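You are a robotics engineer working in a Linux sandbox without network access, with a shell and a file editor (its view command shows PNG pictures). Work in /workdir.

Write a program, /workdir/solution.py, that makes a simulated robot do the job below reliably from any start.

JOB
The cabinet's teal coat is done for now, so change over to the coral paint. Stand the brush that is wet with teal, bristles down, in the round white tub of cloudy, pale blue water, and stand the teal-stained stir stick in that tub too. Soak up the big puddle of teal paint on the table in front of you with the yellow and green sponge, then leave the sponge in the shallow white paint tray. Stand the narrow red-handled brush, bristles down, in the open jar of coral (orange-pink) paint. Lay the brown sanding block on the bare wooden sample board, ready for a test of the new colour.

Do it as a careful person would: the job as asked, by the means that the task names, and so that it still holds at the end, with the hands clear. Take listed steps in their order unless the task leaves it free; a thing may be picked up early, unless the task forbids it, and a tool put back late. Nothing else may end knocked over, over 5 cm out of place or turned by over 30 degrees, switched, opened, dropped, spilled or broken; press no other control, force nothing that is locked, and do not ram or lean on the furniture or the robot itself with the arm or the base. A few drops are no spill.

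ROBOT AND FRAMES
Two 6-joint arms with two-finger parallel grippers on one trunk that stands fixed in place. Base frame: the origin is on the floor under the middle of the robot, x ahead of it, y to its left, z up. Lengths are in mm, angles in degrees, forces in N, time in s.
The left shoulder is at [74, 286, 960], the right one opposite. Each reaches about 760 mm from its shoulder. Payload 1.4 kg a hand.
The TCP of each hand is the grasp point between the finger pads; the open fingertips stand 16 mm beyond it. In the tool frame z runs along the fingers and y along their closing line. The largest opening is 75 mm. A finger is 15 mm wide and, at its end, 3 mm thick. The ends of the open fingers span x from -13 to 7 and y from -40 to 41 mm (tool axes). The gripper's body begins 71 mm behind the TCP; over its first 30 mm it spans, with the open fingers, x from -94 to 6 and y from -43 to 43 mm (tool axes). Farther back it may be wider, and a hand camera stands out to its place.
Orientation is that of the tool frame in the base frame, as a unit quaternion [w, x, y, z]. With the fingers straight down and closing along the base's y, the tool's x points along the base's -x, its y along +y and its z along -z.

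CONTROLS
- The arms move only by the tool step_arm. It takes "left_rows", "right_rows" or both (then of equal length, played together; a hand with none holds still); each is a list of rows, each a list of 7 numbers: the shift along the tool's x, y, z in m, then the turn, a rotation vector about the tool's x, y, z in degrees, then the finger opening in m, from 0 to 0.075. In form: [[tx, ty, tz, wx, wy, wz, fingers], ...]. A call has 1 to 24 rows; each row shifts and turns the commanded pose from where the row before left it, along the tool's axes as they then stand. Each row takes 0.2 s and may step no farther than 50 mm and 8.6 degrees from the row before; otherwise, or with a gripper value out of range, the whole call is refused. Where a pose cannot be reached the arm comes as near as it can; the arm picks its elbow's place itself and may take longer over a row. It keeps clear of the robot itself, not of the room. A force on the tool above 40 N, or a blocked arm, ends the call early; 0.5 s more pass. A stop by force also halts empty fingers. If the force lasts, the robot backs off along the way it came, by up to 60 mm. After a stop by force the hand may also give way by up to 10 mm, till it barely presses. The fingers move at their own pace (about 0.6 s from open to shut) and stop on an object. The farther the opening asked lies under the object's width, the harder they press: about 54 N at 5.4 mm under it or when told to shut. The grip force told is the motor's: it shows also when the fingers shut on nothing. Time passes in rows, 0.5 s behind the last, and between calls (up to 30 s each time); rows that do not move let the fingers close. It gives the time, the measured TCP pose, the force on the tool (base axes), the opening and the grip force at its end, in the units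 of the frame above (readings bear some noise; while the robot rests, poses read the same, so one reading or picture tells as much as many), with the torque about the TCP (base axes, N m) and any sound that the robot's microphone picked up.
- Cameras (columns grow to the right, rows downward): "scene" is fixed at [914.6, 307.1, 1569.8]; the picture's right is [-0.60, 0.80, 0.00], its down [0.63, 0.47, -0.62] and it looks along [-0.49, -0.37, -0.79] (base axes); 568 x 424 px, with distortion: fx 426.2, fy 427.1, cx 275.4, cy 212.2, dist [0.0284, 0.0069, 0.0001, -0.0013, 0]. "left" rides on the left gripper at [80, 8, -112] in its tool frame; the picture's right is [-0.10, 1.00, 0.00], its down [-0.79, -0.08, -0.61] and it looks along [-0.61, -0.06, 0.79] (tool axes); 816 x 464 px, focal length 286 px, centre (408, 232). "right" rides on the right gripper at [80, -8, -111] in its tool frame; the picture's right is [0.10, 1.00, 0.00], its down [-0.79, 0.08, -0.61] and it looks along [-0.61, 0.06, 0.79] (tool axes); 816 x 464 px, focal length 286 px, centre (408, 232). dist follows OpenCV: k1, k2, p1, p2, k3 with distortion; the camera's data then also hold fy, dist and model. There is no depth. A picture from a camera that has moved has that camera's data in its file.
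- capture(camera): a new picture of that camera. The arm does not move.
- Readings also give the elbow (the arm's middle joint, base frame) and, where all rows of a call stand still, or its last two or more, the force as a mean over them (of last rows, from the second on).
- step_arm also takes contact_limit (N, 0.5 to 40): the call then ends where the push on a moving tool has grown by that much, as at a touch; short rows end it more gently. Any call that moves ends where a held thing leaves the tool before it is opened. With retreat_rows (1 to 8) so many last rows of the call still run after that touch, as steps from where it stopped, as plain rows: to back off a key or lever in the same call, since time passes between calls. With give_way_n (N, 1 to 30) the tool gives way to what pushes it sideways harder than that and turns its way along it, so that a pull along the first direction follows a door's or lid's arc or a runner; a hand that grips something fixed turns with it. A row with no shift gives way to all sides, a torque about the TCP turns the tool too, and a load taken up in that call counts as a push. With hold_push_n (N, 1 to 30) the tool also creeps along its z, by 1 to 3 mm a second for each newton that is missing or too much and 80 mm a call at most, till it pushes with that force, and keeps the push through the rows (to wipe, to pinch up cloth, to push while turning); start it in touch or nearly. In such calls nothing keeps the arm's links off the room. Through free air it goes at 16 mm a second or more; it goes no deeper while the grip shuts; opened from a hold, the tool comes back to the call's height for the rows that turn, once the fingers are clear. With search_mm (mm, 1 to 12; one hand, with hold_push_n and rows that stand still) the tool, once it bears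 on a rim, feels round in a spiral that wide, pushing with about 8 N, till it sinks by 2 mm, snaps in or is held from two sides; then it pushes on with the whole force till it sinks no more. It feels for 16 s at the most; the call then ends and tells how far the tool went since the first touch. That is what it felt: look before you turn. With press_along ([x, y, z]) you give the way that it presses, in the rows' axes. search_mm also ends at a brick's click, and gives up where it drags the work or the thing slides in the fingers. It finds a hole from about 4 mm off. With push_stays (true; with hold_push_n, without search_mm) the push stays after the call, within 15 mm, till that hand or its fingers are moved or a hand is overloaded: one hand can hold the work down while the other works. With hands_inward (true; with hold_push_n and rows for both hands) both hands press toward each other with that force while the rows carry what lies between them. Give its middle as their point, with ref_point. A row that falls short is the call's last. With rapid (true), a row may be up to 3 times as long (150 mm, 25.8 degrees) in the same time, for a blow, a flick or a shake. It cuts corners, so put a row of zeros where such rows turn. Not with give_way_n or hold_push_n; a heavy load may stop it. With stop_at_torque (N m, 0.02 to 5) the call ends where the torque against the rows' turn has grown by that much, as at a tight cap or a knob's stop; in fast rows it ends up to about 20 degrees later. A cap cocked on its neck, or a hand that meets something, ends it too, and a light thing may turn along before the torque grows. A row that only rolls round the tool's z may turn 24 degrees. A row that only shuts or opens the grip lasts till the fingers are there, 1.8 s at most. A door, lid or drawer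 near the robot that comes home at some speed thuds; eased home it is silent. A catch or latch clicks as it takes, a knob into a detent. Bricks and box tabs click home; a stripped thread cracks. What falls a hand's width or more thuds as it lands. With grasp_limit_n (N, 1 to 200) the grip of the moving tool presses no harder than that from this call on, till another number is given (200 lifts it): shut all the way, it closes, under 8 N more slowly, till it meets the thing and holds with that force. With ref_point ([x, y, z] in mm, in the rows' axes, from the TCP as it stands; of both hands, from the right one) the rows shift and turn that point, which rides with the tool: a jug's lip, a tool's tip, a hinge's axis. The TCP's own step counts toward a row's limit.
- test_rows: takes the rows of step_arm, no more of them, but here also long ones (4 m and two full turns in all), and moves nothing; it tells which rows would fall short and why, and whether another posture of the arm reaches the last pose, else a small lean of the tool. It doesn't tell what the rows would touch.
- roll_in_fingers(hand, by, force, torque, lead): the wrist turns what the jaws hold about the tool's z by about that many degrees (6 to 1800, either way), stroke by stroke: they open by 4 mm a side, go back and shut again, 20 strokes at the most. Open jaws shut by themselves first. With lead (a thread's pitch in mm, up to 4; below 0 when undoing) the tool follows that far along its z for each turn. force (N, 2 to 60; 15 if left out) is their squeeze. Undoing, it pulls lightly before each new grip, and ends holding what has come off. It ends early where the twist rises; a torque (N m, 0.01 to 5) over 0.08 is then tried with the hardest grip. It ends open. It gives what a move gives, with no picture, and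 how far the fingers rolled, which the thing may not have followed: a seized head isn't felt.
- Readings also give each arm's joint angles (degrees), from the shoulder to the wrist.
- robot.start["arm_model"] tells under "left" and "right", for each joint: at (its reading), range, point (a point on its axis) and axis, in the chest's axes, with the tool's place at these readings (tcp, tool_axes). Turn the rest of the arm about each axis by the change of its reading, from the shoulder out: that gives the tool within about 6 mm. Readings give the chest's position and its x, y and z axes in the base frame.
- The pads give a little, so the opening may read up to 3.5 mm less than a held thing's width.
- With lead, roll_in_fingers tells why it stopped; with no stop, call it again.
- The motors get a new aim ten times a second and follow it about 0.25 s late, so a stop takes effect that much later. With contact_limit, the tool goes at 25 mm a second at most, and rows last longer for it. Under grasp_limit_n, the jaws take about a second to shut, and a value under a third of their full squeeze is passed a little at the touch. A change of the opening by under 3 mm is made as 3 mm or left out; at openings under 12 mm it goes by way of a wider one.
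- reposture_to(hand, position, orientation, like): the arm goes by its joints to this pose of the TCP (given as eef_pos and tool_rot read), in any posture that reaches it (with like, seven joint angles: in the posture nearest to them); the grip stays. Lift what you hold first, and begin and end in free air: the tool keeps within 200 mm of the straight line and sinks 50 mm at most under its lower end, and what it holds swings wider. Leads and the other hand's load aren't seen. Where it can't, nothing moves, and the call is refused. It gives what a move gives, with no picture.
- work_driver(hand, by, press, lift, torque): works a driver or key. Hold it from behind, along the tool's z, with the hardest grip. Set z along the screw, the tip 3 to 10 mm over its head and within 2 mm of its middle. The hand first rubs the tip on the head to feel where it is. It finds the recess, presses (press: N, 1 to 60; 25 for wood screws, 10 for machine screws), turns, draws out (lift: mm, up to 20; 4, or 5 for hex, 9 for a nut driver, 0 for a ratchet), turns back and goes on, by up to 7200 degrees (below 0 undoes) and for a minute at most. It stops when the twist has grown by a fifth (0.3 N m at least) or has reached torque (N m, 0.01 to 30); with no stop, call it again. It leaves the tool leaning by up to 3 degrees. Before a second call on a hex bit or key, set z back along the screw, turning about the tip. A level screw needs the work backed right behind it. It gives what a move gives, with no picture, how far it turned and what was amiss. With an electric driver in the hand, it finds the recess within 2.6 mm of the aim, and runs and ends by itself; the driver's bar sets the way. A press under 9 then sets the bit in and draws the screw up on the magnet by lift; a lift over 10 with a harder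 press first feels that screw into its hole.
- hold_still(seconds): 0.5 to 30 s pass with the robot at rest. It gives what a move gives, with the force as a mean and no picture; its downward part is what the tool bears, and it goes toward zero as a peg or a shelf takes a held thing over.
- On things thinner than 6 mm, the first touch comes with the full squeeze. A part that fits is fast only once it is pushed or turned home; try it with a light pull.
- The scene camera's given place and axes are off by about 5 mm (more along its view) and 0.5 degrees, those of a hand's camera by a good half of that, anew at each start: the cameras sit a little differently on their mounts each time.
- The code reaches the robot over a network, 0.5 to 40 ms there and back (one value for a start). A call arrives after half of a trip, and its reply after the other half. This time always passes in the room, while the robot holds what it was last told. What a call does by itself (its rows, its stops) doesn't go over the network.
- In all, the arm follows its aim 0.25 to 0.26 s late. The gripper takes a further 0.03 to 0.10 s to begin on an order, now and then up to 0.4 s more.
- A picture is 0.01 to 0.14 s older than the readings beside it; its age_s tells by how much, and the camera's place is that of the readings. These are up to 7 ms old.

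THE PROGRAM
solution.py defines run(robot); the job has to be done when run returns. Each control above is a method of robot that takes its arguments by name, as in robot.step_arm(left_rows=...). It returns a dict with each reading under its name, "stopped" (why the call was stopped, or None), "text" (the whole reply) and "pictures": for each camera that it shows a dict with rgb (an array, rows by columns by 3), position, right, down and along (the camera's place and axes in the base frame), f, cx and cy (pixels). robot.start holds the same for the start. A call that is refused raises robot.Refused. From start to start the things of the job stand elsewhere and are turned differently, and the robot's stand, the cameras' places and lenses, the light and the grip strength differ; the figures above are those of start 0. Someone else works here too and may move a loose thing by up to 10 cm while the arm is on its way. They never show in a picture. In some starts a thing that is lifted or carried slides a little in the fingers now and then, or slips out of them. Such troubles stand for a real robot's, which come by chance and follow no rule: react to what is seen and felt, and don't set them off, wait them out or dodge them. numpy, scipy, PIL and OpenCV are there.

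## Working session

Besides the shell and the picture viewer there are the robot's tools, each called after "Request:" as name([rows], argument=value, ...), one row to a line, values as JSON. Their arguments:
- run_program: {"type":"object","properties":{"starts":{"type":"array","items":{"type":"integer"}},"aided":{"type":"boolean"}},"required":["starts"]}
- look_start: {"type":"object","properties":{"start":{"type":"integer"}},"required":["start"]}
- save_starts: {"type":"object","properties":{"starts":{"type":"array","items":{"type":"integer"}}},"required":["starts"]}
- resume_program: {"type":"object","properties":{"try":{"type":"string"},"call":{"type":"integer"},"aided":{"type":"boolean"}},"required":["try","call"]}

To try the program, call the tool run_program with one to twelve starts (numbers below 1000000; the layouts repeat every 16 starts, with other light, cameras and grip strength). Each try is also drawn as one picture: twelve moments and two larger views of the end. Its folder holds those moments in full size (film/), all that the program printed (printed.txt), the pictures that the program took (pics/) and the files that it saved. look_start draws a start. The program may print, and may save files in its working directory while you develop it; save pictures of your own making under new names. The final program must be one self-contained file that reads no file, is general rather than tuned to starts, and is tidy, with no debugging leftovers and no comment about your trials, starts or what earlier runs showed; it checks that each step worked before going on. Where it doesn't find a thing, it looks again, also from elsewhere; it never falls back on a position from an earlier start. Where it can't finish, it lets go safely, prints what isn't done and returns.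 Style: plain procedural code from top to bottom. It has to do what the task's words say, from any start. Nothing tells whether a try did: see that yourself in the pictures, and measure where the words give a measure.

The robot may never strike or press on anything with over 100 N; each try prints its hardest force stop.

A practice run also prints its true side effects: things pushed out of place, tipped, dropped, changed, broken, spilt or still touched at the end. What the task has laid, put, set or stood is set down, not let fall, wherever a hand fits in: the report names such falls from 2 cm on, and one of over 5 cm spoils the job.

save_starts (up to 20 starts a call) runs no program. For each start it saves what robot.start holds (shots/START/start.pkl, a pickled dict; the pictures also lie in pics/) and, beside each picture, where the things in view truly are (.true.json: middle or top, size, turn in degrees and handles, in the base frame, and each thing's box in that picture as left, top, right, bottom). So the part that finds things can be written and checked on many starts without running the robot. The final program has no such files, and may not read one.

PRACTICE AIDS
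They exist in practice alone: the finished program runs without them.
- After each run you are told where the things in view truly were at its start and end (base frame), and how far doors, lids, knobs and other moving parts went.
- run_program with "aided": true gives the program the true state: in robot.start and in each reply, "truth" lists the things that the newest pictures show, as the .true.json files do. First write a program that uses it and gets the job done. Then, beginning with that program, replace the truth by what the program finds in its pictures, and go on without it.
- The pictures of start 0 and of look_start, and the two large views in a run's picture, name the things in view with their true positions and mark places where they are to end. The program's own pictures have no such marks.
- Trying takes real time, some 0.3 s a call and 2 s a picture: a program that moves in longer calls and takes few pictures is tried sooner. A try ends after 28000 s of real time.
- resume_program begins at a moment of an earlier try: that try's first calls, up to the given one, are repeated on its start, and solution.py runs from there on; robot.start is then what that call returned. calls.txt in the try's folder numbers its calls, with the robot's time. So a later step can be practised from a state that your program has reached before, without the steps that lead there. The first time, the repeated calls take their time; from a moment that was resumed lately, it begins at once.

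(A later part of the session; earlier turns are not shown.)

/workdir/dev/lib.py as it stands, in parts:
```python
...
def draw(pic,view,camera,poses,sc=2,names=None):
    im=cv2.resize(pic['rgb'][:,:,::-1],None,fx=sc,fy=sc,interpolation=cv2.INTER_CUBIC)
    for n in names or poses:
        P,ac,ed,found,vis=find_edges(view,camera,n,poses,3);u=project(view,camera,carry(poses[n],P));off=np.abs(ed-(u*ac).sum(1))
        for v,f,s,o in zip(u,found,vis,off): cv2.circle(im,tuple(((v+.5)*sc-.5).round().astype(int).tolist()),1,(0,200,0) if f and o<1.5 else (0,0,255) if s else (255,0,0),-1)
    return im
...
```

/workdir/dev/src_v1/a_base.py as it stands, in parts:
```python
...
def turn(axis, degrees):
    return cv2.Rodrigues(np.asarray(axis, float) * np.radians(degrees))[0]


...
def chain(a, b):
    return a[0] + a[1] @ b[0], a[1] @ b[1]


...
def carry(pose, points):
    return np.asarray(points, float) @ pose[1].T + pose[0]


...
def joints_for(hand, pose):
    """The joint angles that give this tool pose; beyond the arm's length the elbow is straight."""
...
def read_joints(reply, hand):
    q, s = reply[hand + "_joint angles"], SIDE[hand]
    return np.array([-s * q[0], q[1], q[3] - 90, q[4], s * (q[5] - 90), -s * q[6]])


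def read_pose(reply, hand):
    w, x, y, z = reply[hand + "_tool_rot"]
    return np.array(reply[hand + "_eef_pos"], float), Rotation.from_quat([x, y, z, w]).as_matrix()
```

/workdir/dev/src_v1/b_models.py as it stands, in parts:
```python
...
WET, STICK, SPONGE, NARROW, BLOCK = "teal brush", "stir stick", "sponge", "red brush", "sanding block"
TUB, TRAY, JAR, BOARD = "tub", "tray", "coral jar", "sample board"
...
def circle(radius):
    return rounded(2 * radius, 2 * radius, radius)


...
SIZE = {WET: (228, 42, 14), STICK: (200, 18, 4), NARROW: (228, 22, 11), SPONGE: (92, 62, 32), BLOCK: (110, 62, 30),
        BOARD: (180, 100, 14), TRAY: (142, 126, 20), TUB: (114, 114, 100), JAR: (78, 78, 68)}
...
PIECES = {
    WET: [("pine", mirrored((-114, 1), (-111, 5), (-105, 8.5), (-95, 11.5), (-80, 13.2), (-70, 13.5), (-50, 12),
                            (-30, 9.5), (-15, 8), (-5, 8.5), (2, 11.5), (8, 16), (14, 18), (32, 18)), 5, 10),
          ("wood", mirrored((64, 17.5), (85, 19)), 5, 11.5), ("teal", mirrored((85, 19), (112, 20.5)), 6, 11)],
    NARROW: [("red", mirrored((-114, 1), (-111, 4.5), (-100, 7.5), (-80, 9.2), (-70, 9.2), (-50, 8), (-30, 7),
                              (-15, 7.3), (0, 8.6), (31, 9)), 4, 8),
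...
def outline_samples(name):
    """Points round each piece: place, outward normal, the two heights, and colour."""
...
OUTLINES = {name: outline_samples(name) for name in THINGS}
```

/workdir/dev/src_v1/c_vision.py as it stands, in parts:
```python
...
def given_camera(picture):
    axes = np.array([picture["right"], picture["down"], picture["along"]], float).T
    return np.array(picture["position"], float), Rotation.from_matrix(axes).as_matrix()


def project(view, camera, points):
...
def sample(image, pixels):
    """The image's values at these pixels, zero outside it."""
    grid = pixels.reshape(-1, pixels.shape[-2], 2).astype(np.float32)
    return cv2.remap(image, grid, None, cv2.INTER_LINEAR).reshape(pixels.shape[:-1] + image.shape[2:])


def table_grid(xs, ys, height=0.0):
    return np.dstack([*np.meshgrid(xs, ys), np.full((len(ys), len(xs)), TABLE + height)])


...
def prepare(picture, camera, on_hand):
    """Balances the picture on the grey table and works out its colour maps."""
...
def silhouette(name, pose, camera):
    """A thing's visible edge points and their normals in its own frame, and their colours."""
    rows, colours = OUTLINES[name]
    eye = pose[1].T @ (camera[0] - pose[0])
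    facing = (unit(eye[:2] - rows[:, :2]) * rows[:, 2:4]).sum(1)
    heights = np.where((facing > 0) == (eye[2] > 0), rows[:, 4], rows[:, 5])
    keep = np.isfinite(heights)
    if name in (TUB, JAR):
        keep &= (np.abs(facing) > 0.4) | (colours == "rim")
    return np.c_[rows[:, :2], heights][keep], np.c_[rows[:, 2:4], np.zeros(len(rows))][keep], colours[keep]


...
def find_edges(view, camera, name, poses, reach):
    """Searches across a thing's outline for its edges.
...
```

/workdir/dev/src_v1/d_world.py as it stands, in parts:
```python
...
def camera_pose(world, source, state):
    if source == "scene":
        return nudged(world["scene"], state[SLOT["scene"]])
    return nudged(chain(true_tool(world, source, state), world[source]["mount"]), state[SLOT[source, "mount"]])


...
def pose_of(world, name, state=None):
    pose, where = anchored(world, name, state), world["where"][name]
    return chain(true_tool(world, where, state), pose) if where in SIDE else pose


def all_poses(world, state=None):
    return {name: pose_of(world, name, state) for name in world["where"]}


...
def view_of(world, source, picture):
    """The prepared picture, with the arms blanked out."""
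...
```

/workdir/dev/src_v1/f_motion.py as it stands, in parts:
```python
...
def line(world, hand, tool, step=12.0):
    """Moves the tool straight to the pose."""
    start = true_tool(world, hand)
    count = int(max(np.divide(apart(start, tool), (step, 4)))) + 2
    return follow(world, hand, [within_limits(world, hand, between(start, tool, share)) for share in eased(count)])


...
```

```bash
cd /workdir; export OMP_NUM_THREADS=1; cat > dev/t_stop2.py <<'E'
exec(open('/workdir/dev/lib.py').read())
st,calls=pickle.load(open(f'/workdir/runs/{sys.argv[1]}/log.pkl','rb'))
h='right'
print([ (j['at'],j['range']) for j in st['arm_model'][h]['joints']] if 'joints' in st['arm_model'][h] else st['arm_model'][h])
aim=read_pose(st,h)
for i,(k,kw,r) in enumerate(calls,1):
    if k!='step_arm' or h+'_rows' not in kw: continue
    qs=[]
    for row in kw[h+'_rows']:
        aim=chain(aim,(np.array(row[:3])*1000,turn(np.array(row[3:6]),1.0)));qs.append(joints_for(h,aim))
    msg=[l for l in r['text'].split('\n') if 'short' in l or 'reach' in l or 'leant' in l]
    if msg or int(sys.argv[2])<=i<=int(sys.argv[3]):
        print(i,msg);print(np.array(qs));print('read',read_joints(r,h))
    if r['stopped']: aim=read_pose(r,h)
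    if i>int(sys.argv[3]): break
E
python dev/t_stop2.py 008_start13 44 45; for s in 0 1 2 4 5 6 8 9 11 12 13 14; do python - <<E
import pickle
st,calls=pickle.load(open('/workdir/runs/008_start$s/log.pkl','rb'))
for i,(k,kw,r) in enumerate(calls,1):
    for l in r['text'].split('\n'):
        if 'short' in l or 'reach' in l or 'leant' in l: print($s,i,l[:200])
E
done | awk '{c[$1]++; if(c[$1]<6) print}'
```

```text
{'at': [27.45, 9.82, 0.0, 85.76, 83.19, 90.3, 27.32], 'range': [[-148.0, 173.0], [-88.0, 118.0], [0.0, 0.0], [2.0, 175.0], [-88.0, 88.0], [2.0, 178.0], [-118.0, 118.0]], 'point': [[60.0, -300.0, -40.9], [77.7, -290.8, 0.0], [77.7, -290.8, 0.0], [117.7, -270.0, 260.1], [339.3, -154.9, 296.0], [375.7, -136.0, 222.9], [341.4, -154.0, 186.8]], 'axis': [[0.0, 0.0, 1.0], [-0.461, 0.8874, 0.0], [0.0, 0.0, 0.0], [-0.461, 0.8874, 0.0], [-0.461, 0.8874, 0.0], [-0.8872, -0.4609, -0.0215], [0.0215, 0.0052, -0.9998]], 'slides': [False, False, False, False, False, False, False], 'tcp': [300.3, -153.4, 54.8], 'tool_axes': [[-0.9998, -0.0021, -0.0215], [-0.0022, 1.0, 0.0052], [0.0215, 0.0052, -0.9998]]}
44 ['right hand out of reach, approached as far as the arm can: row 22 (row 22: joint 4 at its end (1 is at the shoulder); short by 13.0 mm and 3.0 degrees)']
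[[ 22.8  50.2 -18.3  61.1 -10.9 -61.5]
 [ 21.4  48.9 -18.6  61.7 -10.6 -60.4]
 [ 19.7  47.4 -18.9  62.4 -10.3 -59.1]
 [ 17.7  45.6 -19.3  63.3  -9.9 -57.6]
 [ 15.5  43.6 -19.8  64.2  -9.4 -55.9]
 [ 13.   41.3 -20.3  65.3  -8.9 -54. ]
 [ 10.2  38.9 -20.8  66.4  -8.4 -51.9]
 [  7.3  36.2 -21.4  67.7  -7.8 -49.7]
 [  4.1  33.4 -22.   69.   -7.2 -47.3]
 [  0.8  30.4 -22.6  70.4  -6.6 -44.8]
 [ -2.7  27.3 -23.3  71.9  -5.9 -42.1]
 [ -6.3  24.  -24.   73.5  -5.2 -39.3]
 [-10.1  20.7 -24.7  75.   -4.4 -36.5]
 [-13.9  17.3 -25.5  76.7  -3.7 -33.6]
 [-17.8  13.8 -26.2  78.3  -2.9 -30.7]
 [-21.7  10.3 -27.   79.9  -2.2 -27.7]
 [-25.6   6.8 -27.8  81.6  -1.4 -24.7]
 [-29.5   3.3 -28.5  83.2  -0.6 -21.8]
 [-33.3  -0.1 -29.2  84.9   0.1 -18.9]
 [-37.1  -3.4 -30.   86.4   0.8 -16. ]
 [-40.7  -6.7 -30.7  88.    1.6 -13.3]
 [-44.1  -9.7 -31.1  89.3   2.2 -10.7]
 [-44.2  -8.4 -23.3  85.9   2.2 -11.1]
 [-44.3  -7.8 -17.   83.5   2.3 -11.5]]
read [-41.6  -9.2 -29.4  87.3   1.1 -11.9]
45 []
[[-44.4  -7.6 -11.1  81.3   2.3 -11.6]
 [-44.5  -7.4  -5.6  79.2   2.3 -11.6]
 [-44.5  -7.2  -0.6  77.3   2.3 -11.7]
 [-44.6  -7.    4.   75.5   2.3 -11.8]
 [-44.6  -6.8   7.9  74.    2.3 -11.8]
 [-44.7  -6.7  11.4  72.7   2.3 -11.9]
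 [-44.7  -6.6  14.2  71.6   2.3 -11.9]
 [-44.8  -6.5  16.5  70.8   2.3 -11.9]]
read [-42.9  -9.7   6.5  74.6   1.8 -12.4]
1 47 right hand out of reach, approached as far as the arm can: row 22 (row 22: joint 4 at its end (1 is at the shoulder); short by 13.0 mm and 3.0 degrees)
1 66 right hand out of reach, approached as far as the arm can: row 22 (row 22: joint 4 at its end (1 is at the shoulder); short by 18.0 mm and 4.0 degrees)
1 104 right hand out of reach, approached as far as the arm can: row 16 (row 16: the arm can't take that pose from this posture; short by 26.0 mm and 7.0 degrees)
1 115 right hand out of reach, approached as far as the arm can: row 15 (row 15: joint 4 at its end (1 is at the shoulder); short by 31.0 mm and 7.0 degrees)
8 35 the right forearm leant on something, up to 4 N
8 37 the right forearm leant on something, up to 5 N
8 38 the right forearm leant on something, up to 7 N
8 39 the right forearm leant on something, up to 9 N
8 40 the right forearm leant on something, up to 13 N
13 44 right hand out of reach, approached as far as the arm can: row 22 (row 22: joint 4 at its end (1 is at the shoulder); short by 13.0 mm and 3.0 degrees)
13 52 the right forearm leant on something, up to 6 N
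13 53 the right forearm leant on something, up to 6 N
13 62 right hand out of reach, approached as far as the arm can: row 10 (row 10: joint 4 at its end (1 is at the shoulder); short by 27.0 mm and 0.0 degrees)
13 65 right hand out of reach, approached as far as the arm can: row 4 (row 4: joint 4 at its end (1 is at the shoulder); short by 3.0 mm and 1.0 degrees)
```

```bash
cd /workdir; for s in 0 2 4 5 6 9 11 12; do echo == $s; grep -n -B2 -A6 'GOAL red' runs/008_start$s/log.txt | grep -v 'look\|search\|set_grip\|travel' | sed 's/F\[[^]]*\]//' | cut -c1-250; grep 'FINAL red' runs/008_start$s/log.txt; done
```

```text
== 0
106- #77 t125 settle left to [445.5 -74.8 866. ] err [ -7.5   9.5 -19.2] 3.9deg  op 15.1/54N EST left c[428.3 -55.7 811.1] yaw 135 tilt 50 TRUE c[424.0, -55.0, 810.0] yaw 135.0 tilt 47 z [723.0, 897.0]
107- #78 t126 line left 5 to [445.5 -74.8 853. ] err [-6.9  7.4 -5.1] 2.7deg  op 15.1/54N EST left c[429.5 -58.4 812. ] yaw 135 tilt 51 TRUE c[424.0, -55.0, 810.0] yaw 136.0 tilt 47 z [723.0, 898.0]
108: GOAL red brush lean 36 tub est [404.3 -34.  720. ] TRUE c[391.0, -22.0, 754.0] yaw -102.0 tilt 1 z [720.0, 789.0]
110- RELEASED TRUE c[432.0, -50.0, 812.0] yaw 147.0 tilt 44 z [729.0, 895.0]
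111- #80 t130 line left to [420.6 -50.6 905. ] err [ 0.  -0.6 -3.7] 0.4deg  op 60.2/0N 
112- BACK TRUE c[432.0, -50.0, 812.0] yaw 147.0 tilt 44 z [729.0, 895.0]
FINAL red brush 36 TRUE c[432.0, -50.0, 812.0] yaw 147.0 tilt 44 z [729.0, 895.0]
== 2
113- #86 t137 settle left to [545.5 -25.  876.5] err [ 2.5 -8.1 21.2] 4.1deg  op 16.6/57N EST left c[542.1 -18.  849.6] yaw 116 tilt 57 TRUE c[539.0, -29.0, 851.0] yaw 114.0 tilt 58 z [752.0, 951.0]
114- #87 t140 line left 5 to [545.5 -25.  863.5] err [ 7.9 -9.1 39.7] 7.3deg  op 16.6/57N EST left c[550.2 -20.2 854.5] yaw 112 tilt 60 TRUE c[546.0, -30.0, 853.0] yaw 111.0 tilt 60 z [751.0, 955.0]
115: GOAL red brush lean 36 tub est [513.4  32.2 720. ] TRUE c[515.0, 24.0, 754.0] yaw -129.0 tilt 0 z [720.0, 788.0]
117- RELEASED TRUE c[553.0, -64.0, 768.0] yaw 105.0 tilt 24 z [717.0, 818.0]
118- #89 t143 line left to [517.7  23.7 887.7] err [ 0.2 -0.3  1.5] 0.4deg  op 60.1/0N 
119- BACK TRUE c[557.0, -67.0, 765.0] yaw 103.0 tilt 23 z [717.0, 814.0]
FINAL red brush 36 TRUE c[557.0, -68.0, 765.0] yaw 103.0 tilt 23 z [717.0, 814.0]
== 4
107- #74 t129 settle left to [547.8  80.5 884.6] err [ 0.2 -0.9  0.4] 0.2deg  op 15.1/52N EST left c[552.   75.4 847.8] yaw 135 tilt 81 TRUE c[560.0, 70.0, 847.0] yaw 136.0 tilt 81 z [733.0, 960.0]
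108- #75 t130 line left 5 to [547.8  80.5 871.6] err [-0.8 -0.1  2.1] 0.5deg  op 15.3/52N EST left c[551.2  76.2 836.6] yaw 133 tilt 81 TRUE c[560.0, 70.0, 837.0] yaw 135.0 tilt 81 z [724.0, 951.0]
109: GOAL red brush lean 9 tub est [528.4  99.7 720. ] TRUE c[535.0, 92.0, 754.0] yaw 78.0 tilt 0 z [720.0, 788.0]
111- RELEASED TRUE c[574.0, 58.0, 814.0] yaw 139.0 tilt 44 z [732.0, 897.0]
112- #77 t134 line left to [508.3 120.1 896.4] err [-1.8  0.2 -2.3] 0.4deg  op 59.6/0N 
113- BACK TRUE c[574.0, 58.0, 814.0] yaw 139.0 tilt 44 z [732.0, 897.0]
FINAL red brush 9 TRUE c[574.0, 58.0, 814.0] yaw 139.0 tilt 44 z [732.0, 897.0]
== 5
105- #77 t122 settle left to [682.8  84.2 863.3] err [-1.   1.1 -3. ] 0.4deg  op 14.8/54N EST left c[687.3  67.8 829.5] yaw -106 tilt 73 TRUE c[679.0, 66.0, 825.0] yaw -105.0 tilt 73 z [725.0, 924.0]
106- #78 t123 line left 5 to [682.8  84.2 850.3] err [ 0.7 -0.3  6.8] 0.7deg  op 14.8/54N EST left c[689.6  66.1 826.6] yaw -104 tilt 73 TRUE c[681.0, 65.0, 822.0] yaw -104.0 tilt 73 z [723.0, 922.0]
107: GOAL red brush lean 36 tub est [677.5  25.6 720. ] TRUE c[669.0, 24.0, 754.0] yaw -177.0 tilt 0 z [720.0, 788.0]
109- RELEASED TRUE c[692.0, 67.0, 814.0] yaw -113.0 tilt 48 z [726.0, 902.0]
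110- #80 t126 line left to [629.5  81.2 880.7] err [-2.1  0.7 -3.8] 0.3deg  op 59.9/0N 
111- BACK TRUE c[692.0, 67.0, 814.0] yaw -113.0 tilt 48 z [726.0, 902.0]
FINAL red brush 36 TRUE c[692.0, 67.0, 814.0] yaw -113.0 tilt 48 z [726.0, 902.0]
== 6
107- #76 t128 settle left to [511.7  84.4 882.8] err [ 0.4  0.8 -0.5] 0.5deg  op 14.8/56N EST left c[518.9  85.  847. ] yaw -179 tilt 81 TRUE c[515.0, 84.0, 846.0] yaw -179.0 tilt 82 z [732.0, 959.0]
108- #77 t129 line left 5 to [511.7  84.4 869.8] err [ 1.4 -1.1  3.2] 0.6deg  op 15.1/56N EST left c[520.1  83.2 837.7] yaw 180 tilt 82 TRUE c[517.0, 84.0, 837.0] yaw -179.0 tilt 82 z [724.0, 951.0]
109: GOAL red brush lean 9 tub est [485.3  84.4 720. ] TRUE c[486.0, 84.0, 754.0] yaw 160.0 tilt 0 z [720.0, 788.0]
111- RELEASED TRUE c[540.0, 81.0, 814.0] yaw 177.0 tilt 42 z [734.0, 894.0]
112- #79 t132 line left to [455.8  84.6 894.4] err [-0.9  0.2 -1.6] 0.4deg  op 60.3/0N 
113- BACK TRUE c[540.0, 81.0, 814.0] yaw 177.0 tilt 42 z [734.0, 894.0]
FINAL red brush 9 TRUE c[540.0, 81.0, 814.0] yaw 177.0 tilt 42 z [734.0, 894.0]
== 9
104- #81 t133 settle left to [644.5  54.5 882.8] err [ 0.4  0.4 -0.4] 0.1deg  op 15.0/58N EST left c[647.7  51.9 845.9] yaw 134 tilt 77 TRUE c[644.0, 58.0, 842.0] yaw 136.0 tilt 77 z [730.0, 955.0]
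105- #82 t134 line left 5 to [644.5  54.5 869.8] err [0.1 0.4 4.5] 0.6deg  op 15.3/57N EST left c[647.9  51.8 837.9] yaw 133 tilt 77 TRUE c[644.0, 58.0, 836.0] yaw 135.0 tilt 77 z [723.0, 948.0]
106: GOAL red brush lean 13 tub est [621.7  77.1 720. ] TRUE c[619.0, 83.0, 754.0] yaw 142.0 tilt 0 z [720.0, 788.0]
108- RELEASED TRUE c[669.0, 23.0, 779.0] yaw 134.0 tilt 18 z [738.0, 821.0]
109- #84 t138 line left to [602.9  95.6 886.3] err [-0.9  0.4 -3.4] 0.2deg  op 60.0/0N 
110- BACK TRUE c[671.0, -13.0, 730.0] yaw 150.0 tilt 90 z [718.0, 742.0]
FINAL red brush 13 TRUE c[671.0, -13.0, 730.0] yaw 150.0 tilt 90 z [718.0, 742.0]
== 11
107- #72 t119 settle left to [532.3 -16.3 883.2] err [ 0.4 -0.2 -0.3] 0.2deg  op 15.1/60N EST left c[537.4 -16.3 847.1] yaw 179 tilt 81 TRUE c[531.0, -21.0, 848.0] yaw 172.0 tilt 81 z [735.0, 962.0]
108- #73 t120 line left 5 to [532.3 -16.3 870.2] err [0.5 0.  0.9] 0.3deg  op 15.1/60N EST left c[537.5 -16.3 835.4] yaw -179 tilt 81 TRUE c[531.0, -21.0, 837.0] yaw 174.0 tilt 81 z [724.0, 951.0]
109: GOAL red brush lean 9 tub est [504.1 -16.2 720. ] TRUE c[498.0, -22.0, 754.0] yaw 167.0 tilt 0 z [720.0, 788.0]
111- RELEASED TRUE c[550.0, -18.0, 812.0] yaw -176.0 tilt 43 z [731.0, 894.0]
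112- #75 t124 line left to [473.1 -16.  882.4] err [-0.2  1.5 -3.3] 0.5deg  op 59.7/0N 
113- BACK TRUE c[550.0, -18.0, 812.0] yaw -176.0 tilt 43 z [731.0, 894.0]
FINAL red brush 9 TRUE c[550.0, -18.0, 812.0] yaw -176.0 tilt 43 z [731.0, 894.0]
== 12
104- #83 t134 settle left to [480.6  61.6 883.2] err [ 0.2 -0.7  0.6] 0.1deg  op 14.8/60N EST left c[483.8  60.7 846.9] yaw -180 tilt 77 TRUE c[490.0, 52.0, 845.0] yaw -180.0 tilt 77 z [733.0, 958.0]
105- #84 t135 line left 5 to [480.6  61.6 870.2] err [ 0.4 -0.2  3.1] 0.5deg  op 15.1/60N EST left c[484.3  61.  836.4] yaw -179 tilt 77 TRUE c[490.0, 52.0, 836.0] yaw -179.0 tilt 77 z [723.0, 948.0]
106: GOAL red brush lean 13 tub est [447.3  61.4 720. ] TRUE c[454.0, 55.0, 754.0] yaw -124.0 tilt 0 z [720.0, 788.0]
108- RELEASED TRUE c[507.0, 49.0, 815.0] yaw 173.0 tilt 42 z [734.0, 896.0]
109- #86 t138 line left to [426.4  61.4 898.9] err [-0.3  0.9 -0.3] 0.3deg  op 59.8/0N 
110- BACK TRUE c[507.0, 49.0, 815.0] yaw 173.0 tilt 42 z [734.0, 896.0]
FINAL red brush 13 TRUE c[507.0, 49.0, 815.0] yaw 173.0 tilt 42 z [734.0, 896.0]
```

```bash
cd /workdir; export OMP_NUM_THREADS=1; cat dev/t_look.py; du -sh runs; df -h . | tail -1; ls runs/008_start13/pics | head -40
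```

```text
exec(open('/workdir/dev/lib.py').read())
ORDER=[WET,SPONGE,BLOCK,BOARD,NARROW,TUB,JAR,TRAY,STICK]
for s in range(int(sys.argv[1]),int(sys.argv[2])):
    rb=fake(s);T=truth(s);t0=time.time();w=new_world(rb)
    out=[]
    for src in ('scene','right','left'):
        seen=look(w,src,rb.start['pictures'][src],[n for n in ORDER if n not in w['where']])
        out.append(src[0]+':'+','.join(n[:3]+n[-1]+'%.2f/%.1f'%g for n,g in w['grades'].items() if g[1]>.3 and g[0]<.55))
    e=np.array([perr(n,place_of(pose_of(w,n)),T[n]) if n in w['where'] else [99,99,99] for n in THINGS])
    print(s,'%.1fs'%(time.time()-t0),'mean',e.mean(0),'maxdev',np.abs(e-e.mean(0)).max(0),*out)
    if len(sys.argv)>3:
        pic=rb.start['pictures']['scene'];cam=camera_pose(w,'scene',w['mean']);v=view_of(w,'scene',pic);im=draw(pic,v,cam,all_poses(w),3)
        for h in SIDE:
            b=arm_balls(h,true_joints(w,h),75)
            for u,bb in zip(project(v,cam,b[:,:3]),b): cv2.circle(im,tuple((u*3+1).astype(int).tolist()),int(3*bb[3]*v['focal'][0]/((bb[:3]-cam[0])@cam[1][:,2])),(0,255,255),1)
        cv2.imwrite(f'dev/v{s}.png',im[:700,500:])
769M	runs
/dev/vda        252G  2.7G   79G   4% /
000_left.json
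000_left.png
000_right.json
000_right.png
000_scene.json
000_scene.png
004_scene.json
004_scene.png
007_right.json
007_right.png
009_right.json
009_right.png
021_right.json
021_right.png
022_scene.json
022_scene.png
026_scene.json
026_scene.png
037_scene.json
037_scene.png
038_scene.json
038_scene.png
041_right.json
041_right.png
043_right.json
043_right.png
050_right.json
050_right.png
051_scene.json
051_scene.png
052_scene.json
052_scene.png
056_scene.json
056_scene.png
059_right.json
059_right.png
061_right.json
061_right.png
073_right.json
073_right.png
```

```bash
cd /workdir; export OMP_NUM_THREADS=1; cat > dev/replay_old.py <<'E'
# replays an old run with its own solution.py, and stores the state at each look
import sys,pickle,os,copy
run_=sys.argv[1];os.makedirs('/tmp/rp',exist_ok=True);os.chdir('/tmp/rp')
st,calls=pickle.load(open(f'/workdir/runs/{run_}/log.pkl','rb'))
G={};exec(open(f'/workdir/runs/{run_}/solution.py').read(),G)
class Rb:
    start=st;n=0
    class Refused(Exception): pass
    def __getattr__(s,k):
        def f(**kw):
            Rb.n+=1
            assert calls[Rb.n-1][0]==k,(Rb.n,k)
            return calls[Rb.n-1][2]
        return f
out=[];lk=G['look']
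def look(w,src,pic=None,missing=()):
    r=lk(w,src,pic,missing)
    out.append(dict(n=Rb.n,src=src,world=copy.deepcopy({k:v for k,v in w.items() if k not in('robot','view')}),pic=pic or calls[Rb.n-1][2]['pictures'][src],truth=dict(G['_S']['truth'])))
    return r
G['look']=look
G['_pickle']=type('P',(),{'dump':staticmethod(lambda *a:None)})
G['run'](Rb())
pickle.dump(out,open(f'/workdir/runs/{run_}/looks.pkl','wb'));print(run_,len(out))
E
time (for s in 0 1 2 4 5 6; do python dev/replay_old.py 008_start$s; done > /tmp/a1.txt 2>&1 & for s in 8 9 11 12 13 14; do python dev/replay_old.py 008_start$s; done > /tmp/a2.txt 2>&1; wait); cat /tmp/a1.txt /tmp/a2.txt
```

```text
008_start0 24
008_start1 42
008_start2 27
008_start4 24
008_start5 24
008_start6 24
008_start8 24
008_start9 24
008_start11 24
008_start12 24
008_start13 30
008_start14 33
real	1m55.424s
user	3m42.757s
sys	0m2.584s
```

```bash
cd /workdir; export OMP_NUM_THREADS=1; cat > dev/t_tub.py <<'E'
exec(open('/workdir/dev/lib.py').read())
tiles=[]
for s in (0,1,4,8,13,14):
    L=pickle.load(open(f'runs/008_start{s}/looks.pkl','rb'))
    c=[l for l in L if l['src']!='scene' and l['world']['grades'].get(TUB,(0,0))[1]>.4]
    c=sorted(c,key=lambda l:l['world']['grades'][TUB][0])[:2]
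    for l in c:
        w=l['world'];v=view_of(w,l['src'],l['pic']);cam=camera_pose(w,l['src'],w['mean'])
        im=draw(l['pic'],v,cam,all_poses(w),2,[TUB]);u=(project(v,cam,pose_of(w,TUB)[0]+70*Z)*2).astype(int)
        im=cv2.copyMakeBorder(im,300,300,300,300,0);t=im[u[1]+300-190:u[1]+300+190,u[0]+300-190:u[0]+300+190].copy()
        cv2.putText(t,'%d #%d %.2f/%.1f'%(s,l['n'],*w['grades'][TUB]),(4,16),0,.55,(0,255,255),2);tiles.append(t)
tiles+=[np.zeros_like(tiles[0])]*(-len(tiles)%4)
cv2.imwrite('dev/v.png',np.vstack([np.hstack(tiles[i:i+4]) for i in range(0,len(tiles),4)]))
E
python dev/t_tub.py
```

```text
(no output)
```

View /workdir/dev/v.png

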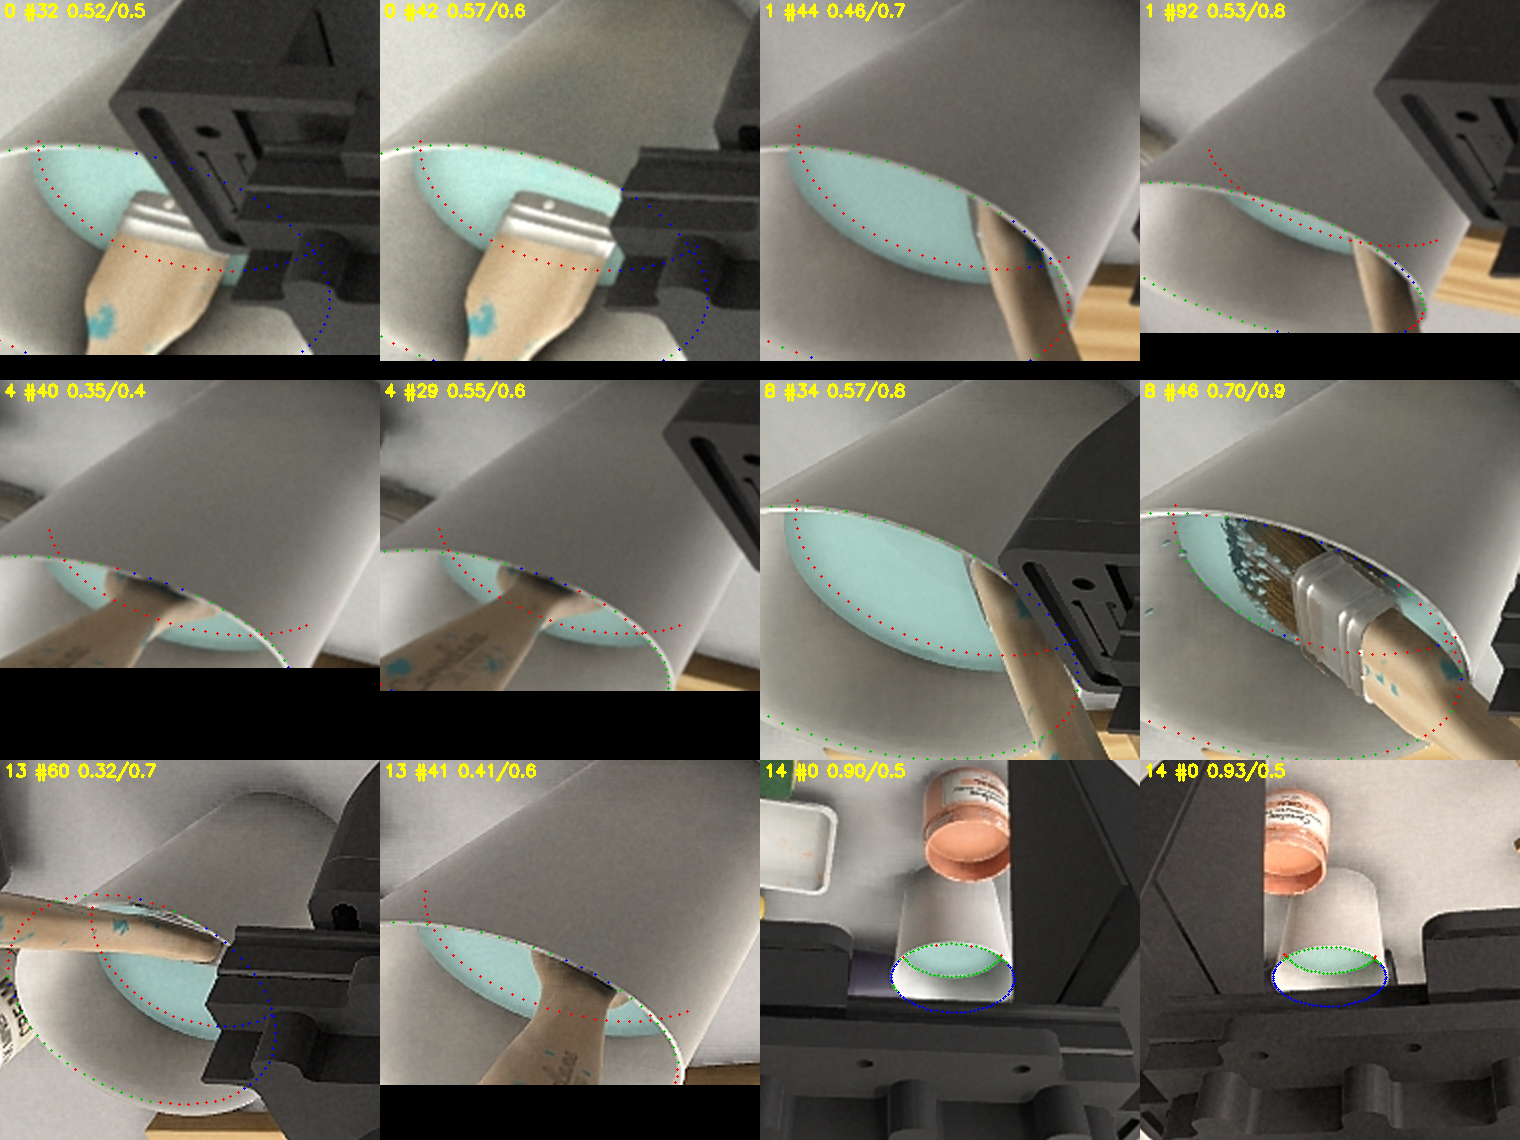

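```bash
cd /workdir; export OMP_NUM_THREADS=1; python - <<'E'
import re
p='src/c_vision.py';s=open(p).read()
s=s.replace('''        keep &= (np.abs(facing) > 0.4) | (colours == "rim")
''','''        at_rim = rows[:, :2] + (eye[:2] - rows[:, :2]) * ((SIZE[name][2] - heights) / (eye[2] - heights))[:, None]
        keep &= (np.abs(facing) > 0.4) | (colours == "rim")
        keep &= (np.linalg.norm(at_rim, axis=1) < 52) | (colours != "water")
''')
open(p,'w').write(s)
E
cat > dev/t_tub2.py <<'E'
exec(open('/workdir/dev/lib.py').read())
V=[]
for s in (0,1,2,4,5,6,8,9,11,12,13,14):
    for l in pickle.load(open(f'runs/008_start{s}/looks.pkl','rb'))[:24]:
        w=l['world']
        if w['grades'].get(TUB,(0,0))[1]>.3:
            V.append((l['src']=='scene',WET in w['where'] and w['where'][WET]=='standing',view_of(w,l['src'],l['pic']),camera_pose(w,l['src'],w['mean']),all_poses(w)))
print(len(V))
for r in (50,51,52,53,54):
    o=[]
    for h in (62,64,66,68,70,72):
        PIECES[TUB][1]=("water",circle(r),None,h);OUTLINES[TUB]=outline_samples(TUB)
        e={}
        for sc,wet,v,cam,P in V:
            pts,ac,ed,found,vis=find_edges(v,cam,TUB,P,7);k=found&(pts[:,2]<90)
            if k.sum()>4:
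                off=(ed-(project(v,cam,carry(P[TUB],pts))*ac).sum(1))[k]*np.linalg.norm(cam[0]-P[TUB][0])/v['focal'][0]
                e.setdefault((sc,wet),[]).append(np.median(np.abs(off)))
        o.append('/'.join('%.1f'%np.median(e[k]) for k in sorted(e)))
    print(r,o)
E
python dev/t_tub2.py
```

```text
203
50 ['4.9/4.1/6.8', '3.1/7.0/2.9/5.7', '1.2/7.3/1.6/4.7', '0.9/5.4/0.8/3.6', '2.7/1.9/1.2/2.2', '4.7/2.1/2.3/1.3']
51 ['4.2/8.1/3.2/5.9', '2.5/6.6/2.2/4.8', '0.6/6.4/0.9/3.8', '1.5/4.6/1.0/2.9', '3.5/1.2/1.6/1.6', '5.1/3.0/3.2/1.2']
52 ['3.7/7.7/2.3/4.9', '1.8/6.5/1.3/4.1', '0.8/6.7/1.0/3.0', '2.2/4.2/1.4/2.0', '4.0/1.4/2.6/1.3', '5.8/3.9/3.9/1.1']
53 ['3.0/5.4/1.5/4.1', '1.1/6.5/1.0/3.1', '1.0/6.6/1.0/2.1', '2.8/3.3/2.1/1.5', '4.8/1.6/3.3/1.0', '6.5/5.0/4.7/1.7']
54 ['2.6/6.6/1.0/3.2', '0.7/6.2/1.0/2.3', '1.5/5.7/1.7/1.5', '3.5/2.3/2.9/1.1', '5.4/2.1/4.2/1.4', '7.1/5.3/5.3/2.4']
```

```bash
cd /workdir; export OMP_NUM_THREADS=1; cat > dev/t_top.py <<'E'
exec(open('/workdir/dev/lib.py').read())
tiles=[]
for s in range(16):
    st=start(s);pic=st['pictures']['scene'];cam=given_camera(pic);v=prepare(pic,cam,False)
    g=table_grid(np.arange(200,950,2.5),np.arange(-600,600,2.5)).transpose(1,0,2)[::-1,::-1]
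    im=sample(np.ascontiguousarray(pic['rgb'][:,:,::-1]),project(v,cam,np.ascontiguousarray(g)))
    for x in (300,400,700): cv2.line(im,(0,int((950-x)/2.5)),(12,int((950-x)/2.5)),(0,0,255),2)
    for y in (-400,0,400): cv2.line(im,(int((600-y)/2.5),299),(int((600-y)/2.5),285),(0,0,255),2)
    cv2.putText(im,str(s),(430,20),0,.7,(0,255,255),2);tiles.append(im)
cv2.imwrite('dev/v.png',np.vstack([np.hstack(tiles[i:i+4]) for i in range(0,16,4)]))
E
python dev/t_top.py
```

```text
(no output)
```

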